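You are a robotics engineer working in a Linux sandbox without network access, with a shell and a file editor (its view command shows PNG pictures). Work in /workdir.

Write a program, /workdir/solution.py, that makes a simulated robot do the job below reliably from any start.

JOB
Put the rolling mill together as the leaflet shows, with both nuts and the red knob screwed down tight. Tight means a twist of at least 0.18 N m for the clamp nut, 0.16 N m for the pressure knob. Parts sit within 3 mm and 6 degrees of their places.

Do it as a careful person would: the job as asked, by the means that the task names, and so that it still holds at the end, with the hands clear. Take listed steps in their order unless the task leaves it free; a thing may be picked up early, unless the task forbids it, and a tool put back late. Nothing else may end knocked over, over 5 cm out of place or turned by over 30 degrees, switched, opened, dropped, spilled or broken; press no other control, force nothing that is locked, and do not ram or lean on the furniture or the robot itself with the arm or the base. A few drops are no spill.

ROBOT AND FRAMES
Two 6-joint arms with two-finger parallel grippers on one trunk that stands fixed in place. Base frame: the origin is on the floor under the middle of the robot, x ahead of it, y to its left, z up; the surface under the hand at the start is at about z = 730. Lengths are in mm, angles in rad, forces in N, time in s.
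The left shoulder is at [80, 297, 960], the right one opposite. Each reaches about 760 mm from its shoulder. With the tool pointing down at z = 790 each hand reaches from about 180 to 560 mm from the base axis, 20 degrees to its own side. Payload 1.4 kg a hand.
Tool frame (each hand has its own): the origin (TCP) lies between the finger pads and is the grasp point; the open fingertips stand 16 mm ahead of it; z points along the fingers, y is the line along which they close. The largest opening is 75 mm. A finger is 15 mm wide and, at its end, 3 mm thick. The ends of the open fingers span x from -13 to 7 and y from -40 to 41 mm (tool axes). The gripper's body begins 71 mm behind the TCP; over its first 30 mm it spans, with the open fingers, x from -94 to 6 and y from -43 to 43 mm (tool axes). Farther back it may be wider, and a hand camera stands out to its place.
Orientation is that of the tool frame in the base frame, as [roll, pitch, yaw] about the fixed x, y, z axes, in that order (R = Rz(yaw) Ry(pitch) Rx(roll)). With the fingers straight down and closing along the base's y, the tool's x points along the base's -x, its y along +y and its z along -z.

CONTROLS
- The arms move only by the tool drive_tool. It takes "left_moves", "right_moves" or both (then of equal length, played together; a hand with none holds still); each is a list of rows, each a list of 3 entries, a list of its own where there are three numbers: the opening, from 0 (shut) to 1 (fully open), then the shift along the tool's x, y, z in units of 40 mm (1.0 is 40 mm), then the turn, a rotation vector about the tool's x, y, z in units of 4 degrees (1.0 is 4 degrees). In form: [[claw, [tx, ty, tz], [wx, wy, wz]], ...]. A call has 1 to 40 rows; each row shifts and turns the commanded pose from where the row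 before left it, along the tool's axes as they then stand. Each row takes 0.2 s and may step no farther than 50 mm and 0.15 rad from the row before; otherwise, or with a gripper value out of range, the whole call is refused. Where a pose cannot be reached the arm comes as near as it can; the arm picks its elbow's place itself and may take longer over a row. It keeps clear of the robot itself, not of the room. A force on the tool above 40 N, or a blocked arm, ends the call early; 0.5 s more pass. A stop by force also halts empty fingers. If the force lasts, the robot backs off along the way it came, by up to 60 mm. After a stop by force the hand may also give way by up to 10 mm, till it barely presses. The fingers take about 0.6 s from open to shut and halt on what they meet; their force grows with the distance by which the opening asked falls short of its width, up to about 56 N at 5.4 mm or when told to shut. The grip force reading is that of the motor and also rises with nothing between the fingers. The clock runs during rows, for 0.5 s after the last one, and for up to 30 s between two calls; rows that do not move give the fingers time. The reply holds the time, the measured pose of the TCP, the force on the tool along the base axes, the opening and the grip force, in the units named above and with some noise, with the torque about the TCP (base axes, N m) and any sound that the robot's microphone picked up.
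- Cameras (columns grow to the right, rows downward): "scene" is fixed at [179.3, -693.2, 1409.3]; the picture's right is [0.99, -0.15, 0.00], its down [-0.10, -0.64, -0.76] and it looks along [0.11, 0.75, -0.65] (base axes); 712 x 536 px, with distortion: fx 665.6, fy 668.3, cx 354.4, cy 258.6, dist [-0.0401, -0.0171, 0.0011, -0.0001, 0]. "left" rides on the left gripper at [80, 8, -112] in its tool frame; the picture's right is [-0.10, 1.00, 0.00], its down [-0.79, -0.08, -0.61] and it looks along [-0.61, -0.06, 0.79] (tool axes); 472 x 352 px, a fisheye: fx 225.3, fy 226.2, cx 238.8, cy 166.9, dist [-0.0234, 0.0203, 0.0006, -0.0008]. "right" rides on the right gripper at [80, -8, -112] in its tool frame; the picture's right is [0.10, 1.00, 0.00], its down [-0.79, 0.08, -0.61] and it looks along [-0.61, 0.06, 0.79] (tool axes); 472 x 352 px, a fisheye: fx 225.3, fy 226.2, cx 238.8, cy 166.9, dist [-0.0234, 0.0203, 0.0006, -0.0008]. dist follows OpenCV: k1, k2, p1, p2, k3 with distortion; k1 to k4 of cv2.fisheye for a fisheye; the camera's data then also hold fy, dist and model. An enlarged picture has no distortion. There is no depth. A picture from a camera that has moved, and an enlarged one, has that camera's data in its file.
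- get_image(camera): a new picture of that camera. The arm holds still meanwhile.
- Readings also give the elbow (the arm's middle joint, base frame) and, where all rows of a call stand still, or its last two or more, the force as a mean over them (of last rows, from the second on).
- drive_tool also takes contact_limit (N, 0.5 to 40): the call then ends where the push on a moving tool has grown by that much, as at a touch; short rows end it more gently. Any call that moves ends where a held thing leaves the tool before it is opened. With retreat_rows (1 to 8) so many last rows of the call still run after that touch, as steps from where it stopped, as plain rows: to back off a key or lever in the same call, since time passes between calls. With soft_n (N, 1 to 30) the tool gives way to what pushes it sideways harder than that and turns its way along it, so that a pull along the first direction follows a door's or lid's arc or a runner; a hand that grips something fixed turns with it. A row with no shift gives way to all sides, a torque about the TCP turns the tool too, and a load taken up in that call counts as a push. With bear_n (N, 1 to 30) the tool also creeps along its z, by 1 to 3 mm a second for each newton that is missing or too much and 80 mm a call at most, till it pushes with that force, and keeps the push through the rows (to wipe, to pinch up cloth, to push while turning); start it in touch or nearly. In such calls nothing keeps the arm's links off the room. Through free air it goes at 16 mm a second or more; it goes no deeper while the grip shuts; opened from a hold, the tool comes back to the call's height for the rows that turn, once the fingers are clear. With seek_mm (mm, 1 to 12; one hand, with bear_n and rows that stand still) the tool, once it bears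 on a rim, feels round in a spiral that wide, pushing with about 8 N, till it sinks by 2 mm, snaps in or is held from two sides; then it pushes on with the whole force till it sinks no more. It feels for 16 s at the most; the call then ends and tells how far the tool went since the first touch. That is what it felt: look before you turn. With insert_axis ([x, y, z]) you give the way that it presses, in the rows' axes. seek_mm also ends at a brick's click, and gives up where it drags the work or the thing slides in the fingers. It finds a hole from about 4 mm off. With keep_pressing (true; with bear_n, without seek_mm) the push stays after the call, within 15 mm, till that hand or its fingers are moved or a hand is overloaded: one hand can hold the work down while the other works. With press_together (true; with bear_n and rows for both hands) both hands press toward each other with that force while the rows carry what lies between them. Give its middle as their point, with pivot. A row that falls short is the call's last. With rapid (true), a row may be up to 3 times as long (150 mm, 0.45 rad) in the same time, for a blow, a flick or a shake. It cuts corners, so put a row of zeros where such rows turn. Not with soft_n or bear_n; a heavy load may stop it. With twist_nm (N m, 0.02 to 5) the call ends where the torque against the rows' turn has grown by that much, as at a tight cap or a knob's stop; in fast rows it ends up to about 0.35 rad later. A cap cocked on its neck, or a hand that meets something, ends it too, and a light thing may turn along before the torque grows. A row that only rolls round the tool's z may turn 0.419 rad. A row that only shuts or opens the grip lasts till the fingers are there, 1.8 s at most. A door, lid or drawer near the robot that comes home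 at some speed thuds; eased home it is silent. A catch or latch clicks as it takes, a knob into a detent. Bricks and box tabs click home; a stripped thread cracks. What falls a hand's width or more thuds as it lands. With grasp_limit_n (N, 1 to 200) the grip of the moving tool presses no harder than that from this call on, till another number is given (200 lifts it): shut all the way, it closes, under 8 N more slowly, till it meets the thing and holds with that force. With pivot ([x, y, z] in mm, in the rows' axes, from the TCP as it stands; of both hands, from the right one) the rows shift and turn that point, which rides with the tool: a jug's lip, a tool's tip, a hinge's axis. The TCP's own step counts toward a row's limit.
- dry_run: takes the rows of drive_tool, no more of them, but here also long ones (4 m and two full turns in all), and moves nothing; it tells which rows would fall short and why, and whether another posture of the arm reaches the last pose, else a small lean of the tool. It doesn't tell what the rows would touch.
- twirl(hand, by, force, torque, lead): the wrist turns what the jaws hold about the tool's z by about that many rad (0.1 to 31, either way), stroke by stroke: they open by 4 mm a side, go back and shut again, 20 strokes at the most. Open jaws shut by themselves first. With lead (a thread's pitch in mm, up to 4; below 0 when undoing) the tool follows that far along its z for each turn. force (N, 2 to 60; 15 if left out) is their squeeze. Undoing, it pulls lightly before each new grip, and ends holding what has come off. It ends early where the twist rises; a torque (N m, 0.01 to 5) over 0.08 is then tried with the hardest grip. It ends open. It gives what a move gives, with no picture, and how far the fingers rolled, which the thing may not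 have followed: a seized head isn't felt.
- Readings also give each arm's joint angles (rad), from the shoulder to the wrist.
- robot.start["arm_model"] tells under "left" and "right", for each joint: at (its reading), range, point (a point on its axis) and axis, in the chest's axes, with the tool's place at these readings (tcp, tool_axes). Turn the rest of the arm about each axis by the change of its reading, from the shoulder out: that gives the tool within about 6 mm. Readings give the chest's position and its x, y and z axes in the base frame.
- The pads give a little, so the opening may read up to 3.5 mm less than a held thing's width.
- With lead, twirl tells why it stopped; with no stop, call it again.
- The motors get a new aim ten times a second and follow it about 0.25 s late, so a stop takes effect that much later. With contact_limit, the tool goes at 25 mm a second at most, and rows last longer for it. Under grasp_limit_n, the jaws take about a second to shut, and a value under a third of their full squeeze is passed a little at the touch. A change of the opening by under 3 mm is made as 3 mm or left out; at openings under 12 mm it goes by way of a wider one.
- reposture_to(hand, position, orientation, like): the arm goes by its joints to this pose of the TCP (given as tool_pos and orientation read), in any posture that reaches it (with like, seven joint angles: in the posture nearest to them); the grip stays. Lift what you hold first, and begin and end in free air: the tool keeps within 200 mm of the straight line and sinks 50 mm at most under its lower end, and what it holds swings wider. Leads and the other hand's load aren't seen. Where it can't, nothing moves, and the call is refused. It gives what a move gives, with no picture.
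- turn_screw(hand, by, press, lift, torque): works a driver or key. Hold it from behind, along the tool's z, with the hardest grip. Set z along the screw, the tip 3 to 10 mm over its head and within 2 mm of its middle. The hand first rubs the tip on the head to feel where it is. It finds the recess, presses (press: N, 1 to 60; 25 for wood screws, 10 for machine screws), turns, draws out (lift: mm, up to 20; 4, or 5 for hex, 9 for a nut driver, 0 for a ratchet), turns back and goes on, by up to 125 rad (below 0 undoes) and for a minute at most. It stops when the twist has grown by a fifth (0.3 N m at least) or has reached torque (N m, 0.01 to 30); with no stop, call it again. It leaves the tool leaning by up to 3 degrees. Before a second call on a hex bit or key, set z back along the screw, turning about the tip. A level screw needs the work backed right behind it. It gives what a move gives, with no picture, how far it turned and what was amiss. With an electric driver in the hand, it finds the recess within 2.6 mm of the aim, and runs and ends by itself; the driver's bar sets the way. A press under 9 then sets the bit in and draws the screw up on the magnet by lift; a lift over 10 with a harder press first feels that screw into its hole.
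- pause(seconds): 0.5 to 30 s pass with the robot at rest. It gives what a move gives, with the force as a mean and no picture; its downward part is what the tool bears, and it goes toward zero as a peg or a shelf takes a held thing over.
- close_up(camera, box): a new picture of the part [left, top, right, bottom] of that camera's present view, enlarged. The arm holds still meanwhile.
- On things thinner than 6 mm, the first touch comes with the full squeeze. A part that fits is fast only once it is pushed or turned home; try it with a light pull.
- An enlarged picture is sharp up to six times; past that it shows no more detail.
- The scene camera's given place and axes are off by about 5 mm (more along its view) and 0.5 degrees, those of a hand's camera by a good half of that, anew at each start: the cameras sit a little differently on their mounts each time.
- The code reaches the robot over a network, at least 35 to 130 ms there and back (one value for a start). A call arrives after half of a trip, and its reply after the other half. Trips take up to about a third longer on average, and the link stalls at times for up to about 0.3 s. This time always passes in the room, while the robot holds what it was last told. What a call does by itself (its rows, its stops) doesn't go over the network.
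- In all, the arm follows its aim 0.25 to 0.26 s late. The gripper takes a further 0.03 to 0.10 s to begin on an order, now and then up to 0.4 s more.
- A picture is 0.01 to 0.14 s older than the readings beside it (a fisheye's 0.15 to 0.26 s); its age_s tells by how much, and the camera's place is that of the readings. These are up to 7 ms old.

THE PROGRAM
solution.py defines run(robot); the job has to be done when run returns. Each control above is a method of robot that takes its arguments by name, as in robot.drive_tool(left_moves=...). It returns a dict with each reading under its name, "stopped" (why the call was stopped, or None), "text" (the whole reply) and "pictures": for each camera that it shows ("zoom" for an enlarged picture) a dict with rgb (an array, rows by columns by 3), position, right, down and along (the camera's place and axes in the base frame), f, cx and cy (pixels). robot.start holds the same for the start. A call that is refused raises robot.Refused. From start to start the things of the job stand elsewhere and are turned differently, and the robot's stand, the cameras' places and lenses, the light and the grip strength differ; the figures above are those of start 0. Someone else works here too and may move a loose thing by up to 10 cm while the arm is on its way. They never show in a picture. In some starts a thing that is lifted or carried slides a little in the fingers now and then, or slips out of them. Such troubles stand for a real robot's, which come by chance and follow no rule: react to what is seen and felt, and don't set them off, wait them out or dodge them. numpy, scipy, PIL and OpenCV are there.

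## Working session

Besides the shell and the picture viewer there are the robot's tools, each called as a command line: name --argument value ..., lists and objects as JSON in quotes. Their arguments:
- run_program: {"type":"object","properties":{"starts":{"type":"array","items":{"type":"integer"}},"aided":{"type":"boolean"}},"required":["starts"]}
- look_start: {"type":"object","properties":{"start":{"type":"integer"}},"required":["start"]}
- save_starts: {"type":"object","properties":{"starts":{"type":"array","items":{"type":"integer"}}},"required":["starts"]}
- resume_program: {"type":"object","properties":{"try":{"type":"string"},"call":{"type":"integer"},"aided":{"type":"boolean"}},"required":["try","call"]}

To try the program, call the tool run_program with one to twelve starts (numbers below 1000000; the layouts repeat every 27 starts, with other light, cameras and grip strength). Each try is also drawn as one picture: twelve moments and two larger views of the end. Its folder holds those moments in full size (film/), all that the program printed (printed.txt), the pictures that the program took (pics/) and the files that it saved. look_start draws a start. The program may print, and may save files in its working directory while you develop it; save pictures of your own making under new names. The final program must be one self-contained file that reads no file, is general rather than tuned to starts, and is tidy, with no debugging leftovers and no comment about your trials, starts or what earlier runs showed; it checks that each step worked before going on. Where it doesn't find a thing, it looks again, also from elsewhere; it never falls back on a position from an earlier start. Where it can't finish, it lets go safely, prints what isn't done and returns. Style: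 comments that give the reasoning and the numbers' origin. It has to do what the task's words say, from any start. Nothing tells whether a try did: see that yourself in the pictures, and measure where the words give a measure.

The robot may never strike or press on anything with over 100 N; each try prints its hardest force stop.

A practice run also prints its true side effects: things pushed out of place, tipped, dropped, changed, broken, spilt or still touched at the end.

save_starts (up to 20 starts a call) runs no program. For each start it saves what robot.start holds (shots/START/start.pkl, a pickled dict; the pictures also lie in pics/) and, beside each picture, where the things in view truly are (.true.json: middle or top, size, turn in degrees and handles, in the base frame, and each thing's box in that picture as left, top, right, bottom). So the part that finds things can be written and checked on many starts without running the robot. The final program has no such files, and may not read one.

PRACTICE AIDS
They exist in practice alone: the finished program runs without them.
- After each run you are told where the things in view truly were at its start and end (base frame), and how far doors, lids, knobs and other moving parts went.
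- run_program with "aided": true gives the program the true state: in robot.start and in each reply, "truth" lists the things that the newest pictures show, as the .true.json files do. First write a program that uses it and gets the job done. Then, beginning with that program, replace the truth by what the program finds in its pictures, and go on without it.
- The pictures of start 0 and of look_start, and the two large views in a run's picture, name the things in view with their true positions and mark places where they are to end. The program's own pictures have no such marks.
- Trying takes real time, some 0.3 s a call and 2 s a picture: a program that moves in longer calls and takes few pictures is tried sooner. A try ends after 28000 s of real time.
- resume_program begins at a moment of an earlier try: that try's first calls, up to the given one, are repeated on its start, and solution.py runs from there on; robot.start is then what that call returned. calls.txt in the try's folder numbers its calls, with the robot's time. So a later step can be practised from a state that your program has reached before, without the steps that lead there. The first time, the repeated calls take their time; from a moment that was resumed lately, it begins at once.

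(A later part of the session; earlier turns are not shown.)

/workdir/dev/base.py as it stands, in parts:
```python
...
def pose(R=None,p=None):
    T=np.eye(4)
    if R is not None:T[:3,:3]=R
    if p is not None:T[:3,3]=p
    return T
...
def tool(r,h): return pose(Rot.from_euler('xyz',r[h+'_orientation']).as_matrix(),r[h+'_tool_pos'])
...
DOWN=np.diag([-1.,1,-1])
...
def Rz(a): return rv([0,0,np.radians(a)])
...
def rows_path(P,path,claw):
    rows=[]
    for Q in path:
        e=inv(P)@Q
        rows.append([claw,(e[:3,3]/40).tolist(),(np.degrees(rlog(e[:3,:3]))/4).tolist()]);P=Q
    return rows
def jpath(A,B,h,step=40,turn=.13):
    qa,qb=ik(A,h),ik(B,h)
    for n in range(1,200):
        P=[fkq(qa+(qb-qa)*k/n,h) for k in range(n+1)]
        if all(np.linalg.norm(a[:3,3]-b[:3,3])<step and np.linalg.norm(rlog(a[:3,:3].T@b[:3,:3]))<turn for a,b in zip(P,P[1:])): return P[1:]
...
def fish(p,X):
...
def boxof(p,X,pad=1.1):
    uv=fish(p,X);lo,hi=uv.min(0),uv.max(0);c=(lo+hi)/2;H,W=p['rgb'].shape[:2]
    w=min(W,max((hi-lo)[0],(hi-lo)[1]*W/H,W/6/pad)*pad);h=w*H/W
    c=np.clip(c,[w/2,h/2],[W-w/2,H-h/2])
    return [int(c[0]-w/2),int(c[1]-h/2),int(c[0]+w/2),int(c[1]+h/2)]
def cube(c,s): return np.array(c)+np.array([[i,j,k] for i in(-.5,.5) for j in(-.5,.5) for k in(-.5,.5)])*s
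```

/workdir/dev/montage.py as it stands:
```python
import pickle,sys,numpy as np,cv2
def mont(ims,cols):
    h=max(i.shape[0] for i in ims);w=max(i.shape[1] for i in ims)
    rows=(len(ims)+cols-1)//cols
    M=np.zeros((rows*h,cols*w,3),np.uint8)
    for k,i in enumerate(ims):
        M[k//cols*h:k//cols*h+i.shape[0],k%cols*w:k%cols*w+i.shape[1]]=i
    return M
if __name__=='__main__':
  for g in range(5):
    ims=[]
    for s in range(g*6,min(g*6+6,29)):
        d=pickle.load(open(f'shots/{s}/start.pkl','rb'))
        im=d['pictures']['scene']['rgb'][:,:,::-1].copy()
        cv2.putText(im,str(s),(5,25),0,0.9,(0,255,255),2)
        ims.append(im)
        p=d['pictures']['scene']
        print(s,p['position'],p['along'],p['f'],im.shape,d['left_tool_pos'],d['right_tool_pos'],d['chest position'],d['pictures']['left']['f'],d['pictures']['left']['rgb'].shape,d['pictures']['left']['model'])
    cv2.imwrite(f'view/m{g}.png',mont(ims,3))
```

View /workdir/view/a.png

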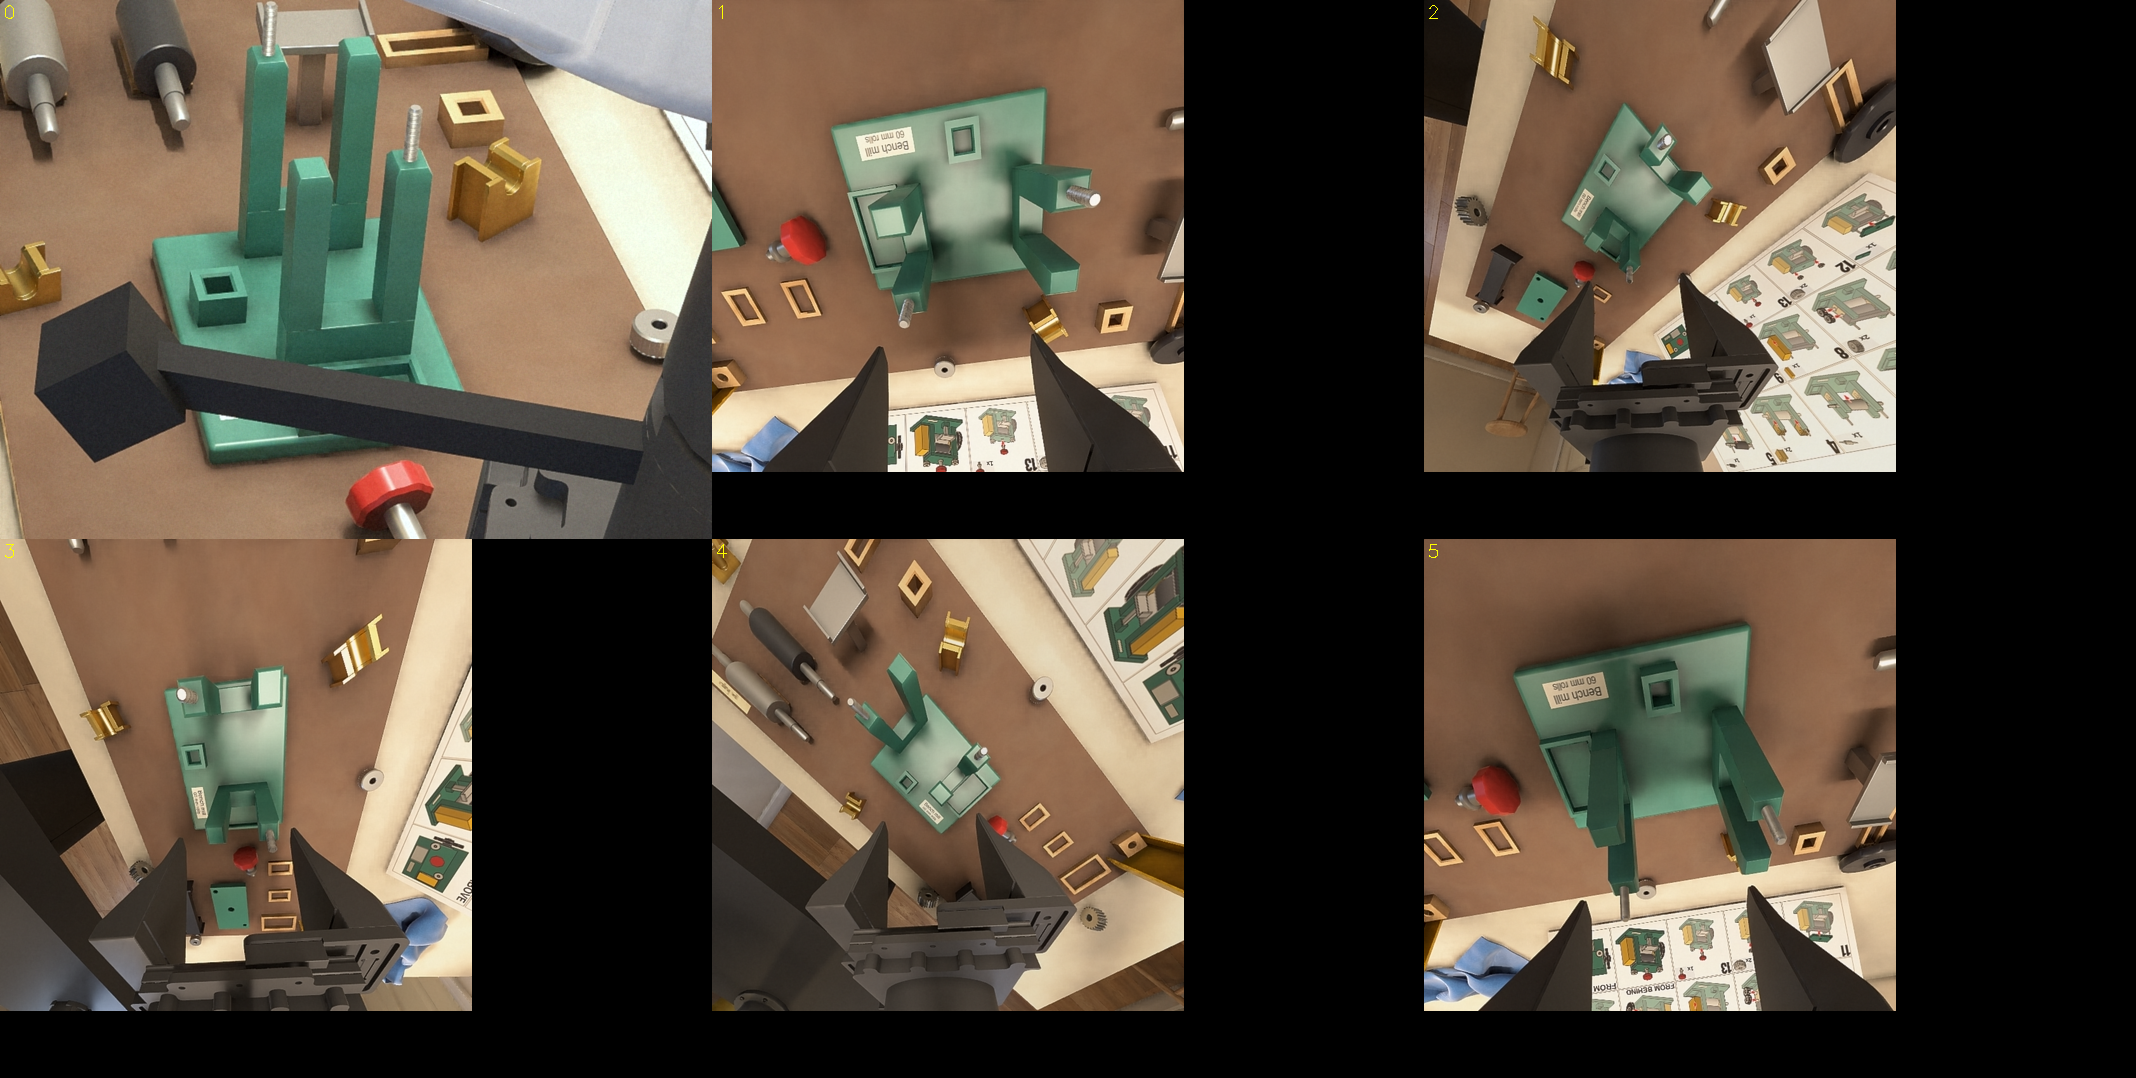

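```bash
cd /workdir; cat > solution.py <<'E'
import sys;sys.path.insert(0,'/workdir/dev')
from base import *
def run(robot):
    r=robot.start
    cmd={h:tool(r,h) for h in('left','right')}
    log=[]
    def go(h,T,claw=1):
        rows=rows_path(cmd[h],jpath(cmd[h],T,h),claw)+[[claw,[0,0,0],[0,0,0]]]
        for i in range(0,len(rows),40): r=robot.drive_tool(**{h+'_moves':rows[i:i+40]})
        cmd[h]=T
        return r
    truth=r['truth']
    sy=r['pictures']['scene']['position'][1]
    go('right',pose(Rz(-90 if sy>-300 else -130)@DOWN,[60,-560,1020] if sy>-300 else [-110,-500,1020]))
    go('left',pose(Rz(80)@DOWN,[100,560,1020]))
    p=robot.get_image(camera='scene')['pictures']['scene']
    for t in truth:
        X=cube(t['centre'],max(t['size'])*.7)
        try: log.append(dict(t=t,full=p,zoom=robot.close_up(camera='scene',box=boxof(p,X))['pictures']['zoom']))
        except Exception as e: print(e)
        if t['name']=='bridge plate': F=np.array(t['centre'])+[39,233,45]
    for X in (cube(F,[90,130,130]),cube(F+[0,45,40],40),cube(F+[0,-40,40],40),cube(F+[0,-60,-40],40),cube(F+[-30,30,-40],40)):
        log.append(dict(t=dict(name='frame',centre=F),full=p,zoom=robot.close_up(camera='scene',box=boxof(p,X))['pictures']['zoom']))
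    pickle.dump(log,open('log.pkl','wb'))
E
```

```text
(no output)
```

run_program --starts '[0,15,9,23,18]' --aided true

```text
start 0: the program ran to its end; ended at 12 s after 24 calls; force stops 0; side effects: none; picture: runs/006_start0/film.png
truly, at the start (base frame, mm): short bearing block middle [379.0, 435.0, 739.0], turned 74.0 degrees; short bearing block middle [263.0, 124.0, 748.0], turned -77.0 degrees; tall bearing block middle [517.0, 433.0, 742.0], turned 61.0 degrees; tall bearing block middle [503.0, 149.0, 756.0], turned -61.0 degrees; plain roller middle [293.0, 307.0, 756.0], turned -90.0 degrees; dimpled roller middle [361.0, 296.0, 756.0], turned -90.0 degrees; pressure yoke middle [289.0, -163.0, 752.0], turned -90.0 degrees; bridge plate middle [366.0, -163.0, 752.0], turned -90.0 degrees; steel gear middle [415.0, -299.0, 747.0], turned 123.0 degrees; steel gear middle [230.0, -78.0, 747.0], turned -145.0 degrees; gear guard middle [519.0, -227.0, 789.0], turned -78.0 degrees; hand wheel middle [559.0, 310.0, 749.0], turned -180.0 degrees; feed rest middle [432.0, 245.0, 770.0], turned 175.0 degrees; clamp nut middle [550.0, 40.0, 746.0], turned 138.0 degrees; clamp nut middle [281.0, -262.0, 746.0], turned 87.0 degrees; pressure knob middle [402.0, -72.0, 752.0], turned -77.0 degrees
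truly, at the end (base frame, mm): short bearing block middle [379.0, 435.0, 739.0], turned 74.0 degrees; short bearing block middle [263.0, 124.0, 748.0], turned -77.0 degrees; tall bearing block middle [517.0, 433.0, 742.0], turned 61.0 degrees; tall bearing block middle [503.0, 149.0, 756.0], turned -61.0 degrees; plain roller middle [293.0, 307.0, 756.0], turned -90.0 degrees; dimpled roller middle [361.0, 296.0, 756.0], turned -90.0 degrees; pressure yoke middle [289.0, -163.0, 752.0], turned -90.0 degrees; bridge plate middle [366.0, -163.0, 752.0], turned -90.0 degrees; steel gear middle [415.0, -299.0, 747.0], turned 123.0 degrees; steel gear middle [230.0, -78.0, 747.0], turned -145.0 degrees; gear guard middle [519.0, -227.0, 789.0], turned -78.0 degrees; hand wheel middle [559.0, 310.0, 749.0], turned -180.0 degrees; feed rest middle [432.0, 245.0, 770.0], turned 175.0 degrees; clamp nut middle [550.0, 40.0, 746.0], turned 138.0 degrees; clamp nut middle [281.0, -262.0, 746.0], turned 87.0 degrees; pressure knob middle [402.0, -72.0, 752.0], turned -77.0 degrees

start 15: the program ran to its end; ended at 11 s after 24 calls; force stops 0; side effects: none; picture: runs/006_start15/film.png
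truly, at the start (base frame, mm): short bearing block middle [463.0, 532.0, 739.0], turned 24.0 degrees; short bearing block middle [587.0, 186.0, 748.0], turned 34.0 degrees; tall bearing block middle [525.0, 306.0, 756.0], turned 43.0 degrees; tall bearing block middle [580.0, 337.0, 756.0], turned 133.0 degrees; plain roller middle [377.0, 270.0, 756.0], turned -95.0 degrees; dimpled roller middle [411.0, 455.0, 756.0], turned 1.0 degrees; pressure yoke middle [372.0, -8.0, 752.0], turned -93.0 degrees; bridge plate middle [466.0, -63.0, 752.0], turned -90.0 degrees; steel gear middle [386.0, -128.0, 756.0], turned 168.0 degrees; steel gear middle [534.0, -84.0, 756.0], turned -60.0 degrees; gear guard middle [484.0, 50.0, 789.0], turned 163.0 degrees; hand wheel middle [694.0, 486.0, 740.0], turned 73.0 degrees; feed rest middle [551.0, 523.0, 761.0], turned 180.0 degrees; clamp nut middle [387.0, 126.0, 746.0], turned 100.0 degrees; clamp nut middle [697.0, 169.0, 737.0], turned -176.0 degrees; pressure knob middle [682.0, -102.0, 743.0], turned -13.0 degrees
truly, at the end (base frame, mm): short bearing block middle [463.0, 532.0, 739.0], turned 24.0 degrees; short bearing block middle [587.0, 186.0, 748.0], turned 34.0 degrees; tall bearing block middle [525.0, 306.0, 756.0], turned 43.0 degrees; tall bearing block middle [580.0, 337.0, 756.0], turned 133.0 degrees; plain roller middle [377.0, 270.0, 756.0], turned -95.0 degrees; dimpled roller middle [411.0, 455.0, 756.0], turned 1.0 degrees; pressure yoke middle [372.0, -8.0, 752.0], turned -93.0 degrees; bridge plate middle [466.0, -63.0, 752.0], turned -90.0 degrees; steel gear middle [386.0, -128.0, 756.0], turned 168.0 degrees; steel gear middle [534.0, -84.0, 756.0], turned -60.0 degrees; gear guard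 middle [484.0, 50.0, 789.0], turned 163.0 degrees; hand wheel middle [694.0, 486.0, 740.0], turned 73.0 degrees; feed rest middle [551.0, 523.0, 761.0], turned 180.0 degrees; clamp nut middle [387.0, 126.0, 746.0], turned 100.0 degrees; clamp nut middle [697.0, 169.0, 737.0], turned -176.0 degrees; pressure knob middle [682.0, -102.0, 743.0], turned -13.0 degrees

start 9: the program ran to its end; ended at 10 s after 24 calls; force stops 0; side effects: none; picture: runs/006_start9/film.png
truly, at the start (base frame, mm): short bearing block middle [360.0, 389.0, 748.0], turned -27.0 degrees; short bearing block middle [307.0, -58.0, 748.0], turned 159.0 degrees; tall bearing block middle [583.0, 278.0, 742.0], turned -41.0 degrees; tall bearing block middle [459.0, 373.0, 756.0], turned 123.0 degrees; plain roller middle [382.0, 246.0, 756.0], turned 40.0 degrees; dimpled roller middle [277.0, 50.0, 756.0], turned 87.0 degrees; pressure yoke middle [272.0, -208.0, 752.0], turned 94.0 degrees; bridge plate middle [366.0, -163.0, 752.0], turned -90.0 degrees; steel gear middle [247.0, -95.0, 756.0], turned -26.0 degrees; steel gear middle [475.0, 10.0, 756.0], turned -1.0 degrees; gear guard middle [548.0, -14.0, 753.0], turned 124.0 degrees; hand wheel middle [550.0, 462.0, 740.0], turned 100.0 degrees; feed rest middle [405.0, -60.0, 770.0], turned -171.0 degrees; clamp nut middle [477.0, -70.0, 747.0], turned 110.0 degrees; clamp nut middle [515.0, 189.0, 746.0], turned -19.0 degrees; pressure knob middle [516.0, -296.0, 743.0], turned 46.0 degrees
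truly, at the end (base frame, mm): short bearing block middle [360.0, 389.0, 748.0], turned -27.0 degrees; short bearing block middle [307.0, -58.0, 748.0], turned 159.0 degrees; tall bearing block middle [583.0, 278.0, 742.0], turned -41.0 degrees; tall bearing block middle [459.0, 373.0, 756.0], turned 123.0 degrees; plain roller middle [382.0, 246.0, 756.0], turned 40.0 degrees; dimpled roller middle [277.0, 50.0, 756.0], turned 87.0 degrees; pressure yoke middle [272.0, -208.0, 752.0], turned 94.0 degrees; bridge plate middle [366.0, -163.0, 752.0], turned -90.0 degrees; steel gear middle [247.0, -95.0, 756.0], turned -26.0 degrees; steel gear middle [475.0, 10.0, 756.0], turned -1.0 degrees; gear guard middle [548.0, -14.0, 753.0], turned 124.0 degrees; hand wheel middle [550.0, 462.0, 740.0], turned 100.0 degrees; feed rest middle [405.0, -60.0, 770.0], turned -171.0 degrees; clamp nut middle [477.0, -70.0, 747.0], turned 110.0 degrees; clamp nut middle [515.0, 189.0, 746.0], turned -19.0 degrees; pressure knob middle [516.0, -296.0, 743.0], turned 46.0 degrees

start 23: the program ran to its end; ended at 9 s after 24 calls; force stops 0; side effects: none; picture: runs/006_start23/film.png
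truly, at the start (base frame, mm): short bearing block middle [486.0, 351.0, 748.0], turned -27.0 degrees; short bearing block middle [543.0, 129.0, 748.0], turned 60.0 degrees; tall bearing block middle [476.0, 136.0, 756.0], turned -66.0 degrees; tall bearing block middle [333.0, 137.0, 756.0], turned 166.0 degrees; plain roller middle [343.0, 257.0, 756.0], turned -90.0 degrees; dimpled roller middle [474.0, 243.0, 756.0], turned -9.0 degrees; pressure yoke middle [326.0, -306.0, 748.0], turned 170.0 degrees; bridge plate middle [416.0, -213.0, 752.0], turned -90.0 degrees; steel gear middle [627.0, -193.0, 747.0], turned 170.0 degrees; steel gear middle [318.0, -29.0, 756.0], turned 129.0 degrees; gear guard middle [544.0, -45.0, 789.0], turned 171.0 degrees; hand wheel middle [675.0, 349.0, 740.0], turned 73.0 degrees; feed rest middle [633.0, 5.0, 761.0], turned -84.0 degrees; clamp nut middle [283.0, -102.0, 742.0], turned -90.0 degrees; clamp nut middle [428.0, -382.0, 737.0], turned 51.0 degrees; pressure knob middle [351.0, -210.0, 752.0], turned -76.0 degrees
truly, at the end (base frame, mm): short bearing block middle [486.0, 351.0, 748.0], turned -27.0 degrees; short bearing block middle [543.0, 129.0, 748.0], turned 60.0 degrees; tall bearing block middle [476.0, 136.0, 756.0], turned -66.0 degrees; tall bearing block middle [333.0, 137.0, 756.0], turned 166.0 degrees; plain roller middle [343.0, 257.0, 756.0], turned -90.0 degrees; dimpled roller middle [474.0, 243.0, 756.0], turned -9.0 degrees; pressure yoke middle [326.0, -306.0, 748.0], turned 170.0 degrees; bridge plate middle [416.0, -213.0, 752.0], turned -90.0 degrees; steel gear middle [627.0, -193.0, 747.0], turned 170.0 degrees; steel gear middle [318.0, -29.0, 756.0], turned 129.0 degrees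; gear guard middle [544.0, -45.0, 789.0], turned 171.0 degrees; hand wheel middle [675.0, 349.0, 740.0], turned 73.0 degrees; feed rest middle [633.0, 5.0, 761.0], turned -84.0 degrees; clamp nut middle [283.0, -102.0, 742.0], turned -90.0 degrees; clamp nut middle [428.0, -382.0, 737.0], turned 51.0 degrees; pressure knob middle [351.0, -210.0, 752.0], turned -76.0 degrees

start 18: the program ran to its end; ended at 8 s after 24 calls; force stops 1, the hardest at 46 N; side effects: none; picture: runs/006_start18/film.png
truly, at the start (base frame, mm): short bearing block middle [486.0, 317.0, 748.0], turned -90.0 degrees; short bearing block middle [353.0, -88.0, 748.0], turned 95.0 degrees; tall bearing block middle [650.0, 237.0, 747.0], turned 117.0 degrees; tall bearing block middle [652.0, 299.0, 747.0], turned -178.0 degrees; plain roller middle [343.0, 257.0, 756.0], turned -90.0 degrees; dimpled roller middle [411.0, 275.0, 756.0], turned -90.0 degrees; pressure yoke middle [319.0, -190.0, 752.0], turned 103.0 degrees; bridge plate middle [416.0, -213.0, 752.0], turned -90.0 degrees; steel gear middle [647.0, 187.0, 737.0], turned -158.0 degrees; steel gear middle [338.0, 80.0, 756.0], turned -163.0 degrees; gear guard middle [512.0, -371.0, 744.0], turned 62.0 degrees; hand wheel middle [620.0, 11.0, 742.0], turned 180.0 degrees; feed rest middle [540.0, 10.0, 770.0], turned 80.0 degrees; clamp nut middle [592.0, 73.0, 746.0], turned -93.0 degrees; clamp nut middle [346.0, -42.0, 746.0], turned -23.0 degrees; pressure knob middle [501.0, -101.0, 753.0], turned -111.0 degrees
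truly, at the end (base frame, mm): short bearing block middle [486.0, 317.0, 748.0], turned -90.0 degrees; short bearing block middle [353.0, -88.0, 748.0], turned 95.0 degrees; tall bearing block middle [650.0, 237.0, 747.0], turned 117.0 degrees; tall bearing block middle [652.0, 299.0, 747.0], turned -178.0 degrees; plain roller middle [343.0, 257.0, 756.0], turned -90.0 degrees; dimpled roller middle [411.0, 275.0, 756.0], turned -90.0 degrees; pressure yoke middle [319.0, -190.0, 752.0], turned 103.0 degrees; bridge plate middle [416.0, -213.0, 752.0], turned -90.0 degrees; steel gear middle [647.0, 187.0, 737.0], turned -158.0 degrees; steel gear middle [338.0, 80.0, 756.0], turned -163.0 degrees; gear guard middle [512.0, -371.0, 744.0], turned 62.0 degrees; hand wheel middle [620.0, 11.0, 742.0], turned 180.0 degrees; feed rest middle [540.0, 10.0, 770.0], turned 80.0 degrees; clamp nut middle [592.0, 73.0, 746.0], turned -93.0 degrees; clamp nut middle [346.0, -42.0, 746.0], turned -23.0 degrees; pressure knob middle [501.0, -101.0, 753.0], turned -111.0 degrees
```

```bash
cd /workdir; cat > dev/showp.py <<'E'
import sys,pickle,cv2,numpy as np
sys.path.insert(0,'/workdir/dev')
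from montage import mont
from base import *
def crop(l,S=400,m=1.25):
    z=l['zoom'];t=l['t'];c=fish(z,t['centre'])[0]
    d=np.linalg.norm(np.array(t['centre'])-z['position']);r=z['f']/d*np.linalg.norm(t['size'])/2*m
    M=np.array([[S/2/r,0,S/2-c[0]*S/2/r],[0,S/2/r,S/2-c[1]*S/2/r]])
    return cv2.warpAffine(z['rgb'][:,:,::-1],M,(S,S),flags=cv2.INTER_CUBIC)
if __name__=='__main__':
  ims=[]
  for key in sys.argv[3:]:
    for s in (0,15,9,23,18):
      for i,l in enumerate(pickle.load(open(f'runs/006_start{s}/log.pkl','rb'))):
        if key in l['t']['name']:
            im=crop(l,int(sys.argv[2]));cv2.putText(im,f"{s}/{i} y{l['t']['yaw']:.0f} t{l['t']['tilt']}",(3,14),0,.5,(0,255,255),1);ims.append(im)
  cv2.imwrite('view/a.png',mont(ims,int(sys.argv[1])))
E
python3 dev/showp.py 5 330 short tall
```

```text
(no output)
```

View /workdir/view/a.png

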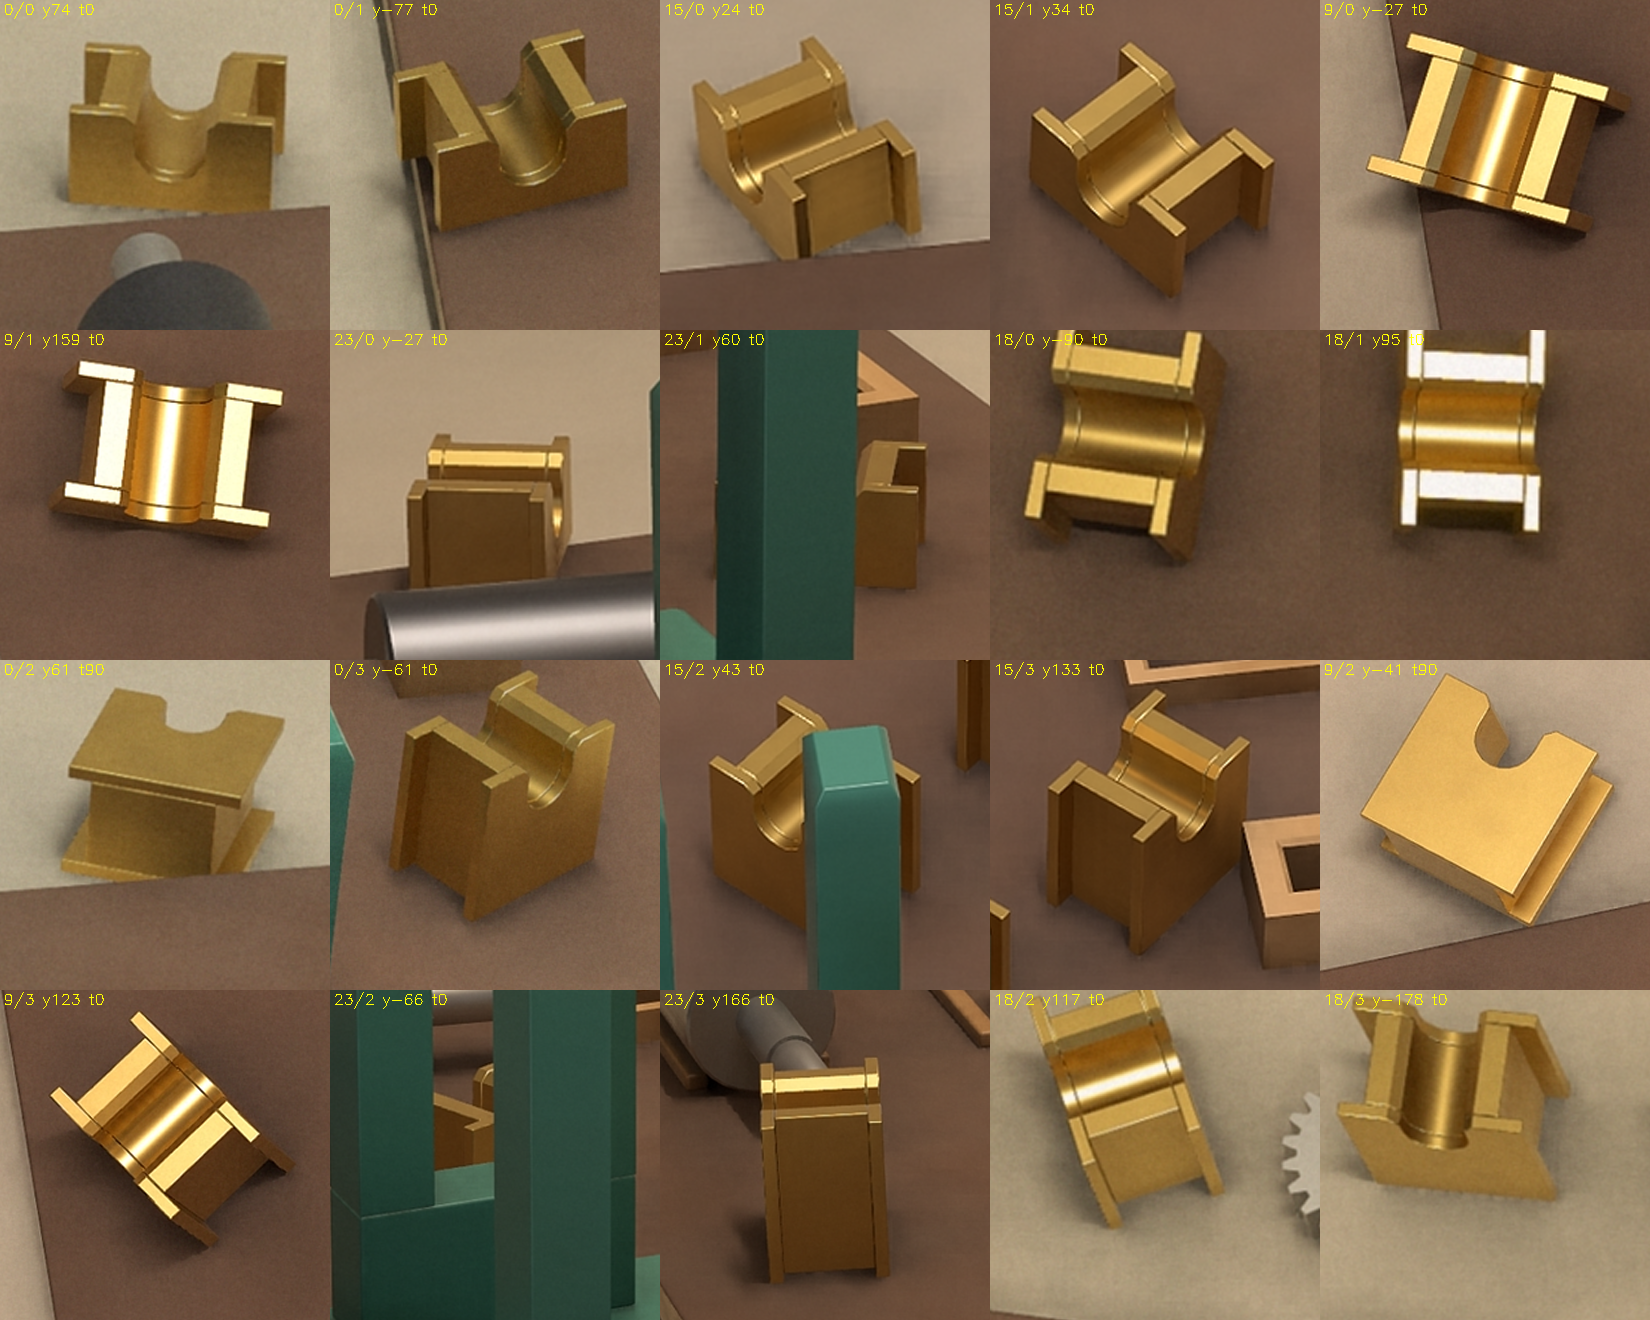

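```bash
cd /workdir; python3 dev/showp.py 5 400 plain dimpled yoke bridge; cp view/a.png view/b.png; python3 dev/showp.py 5 330 'steel gear' guard wheel; cp view/a.png view/c.png;  python3 dev/showp.py 5 330 feed nut knob
```

```text
(no output)
```

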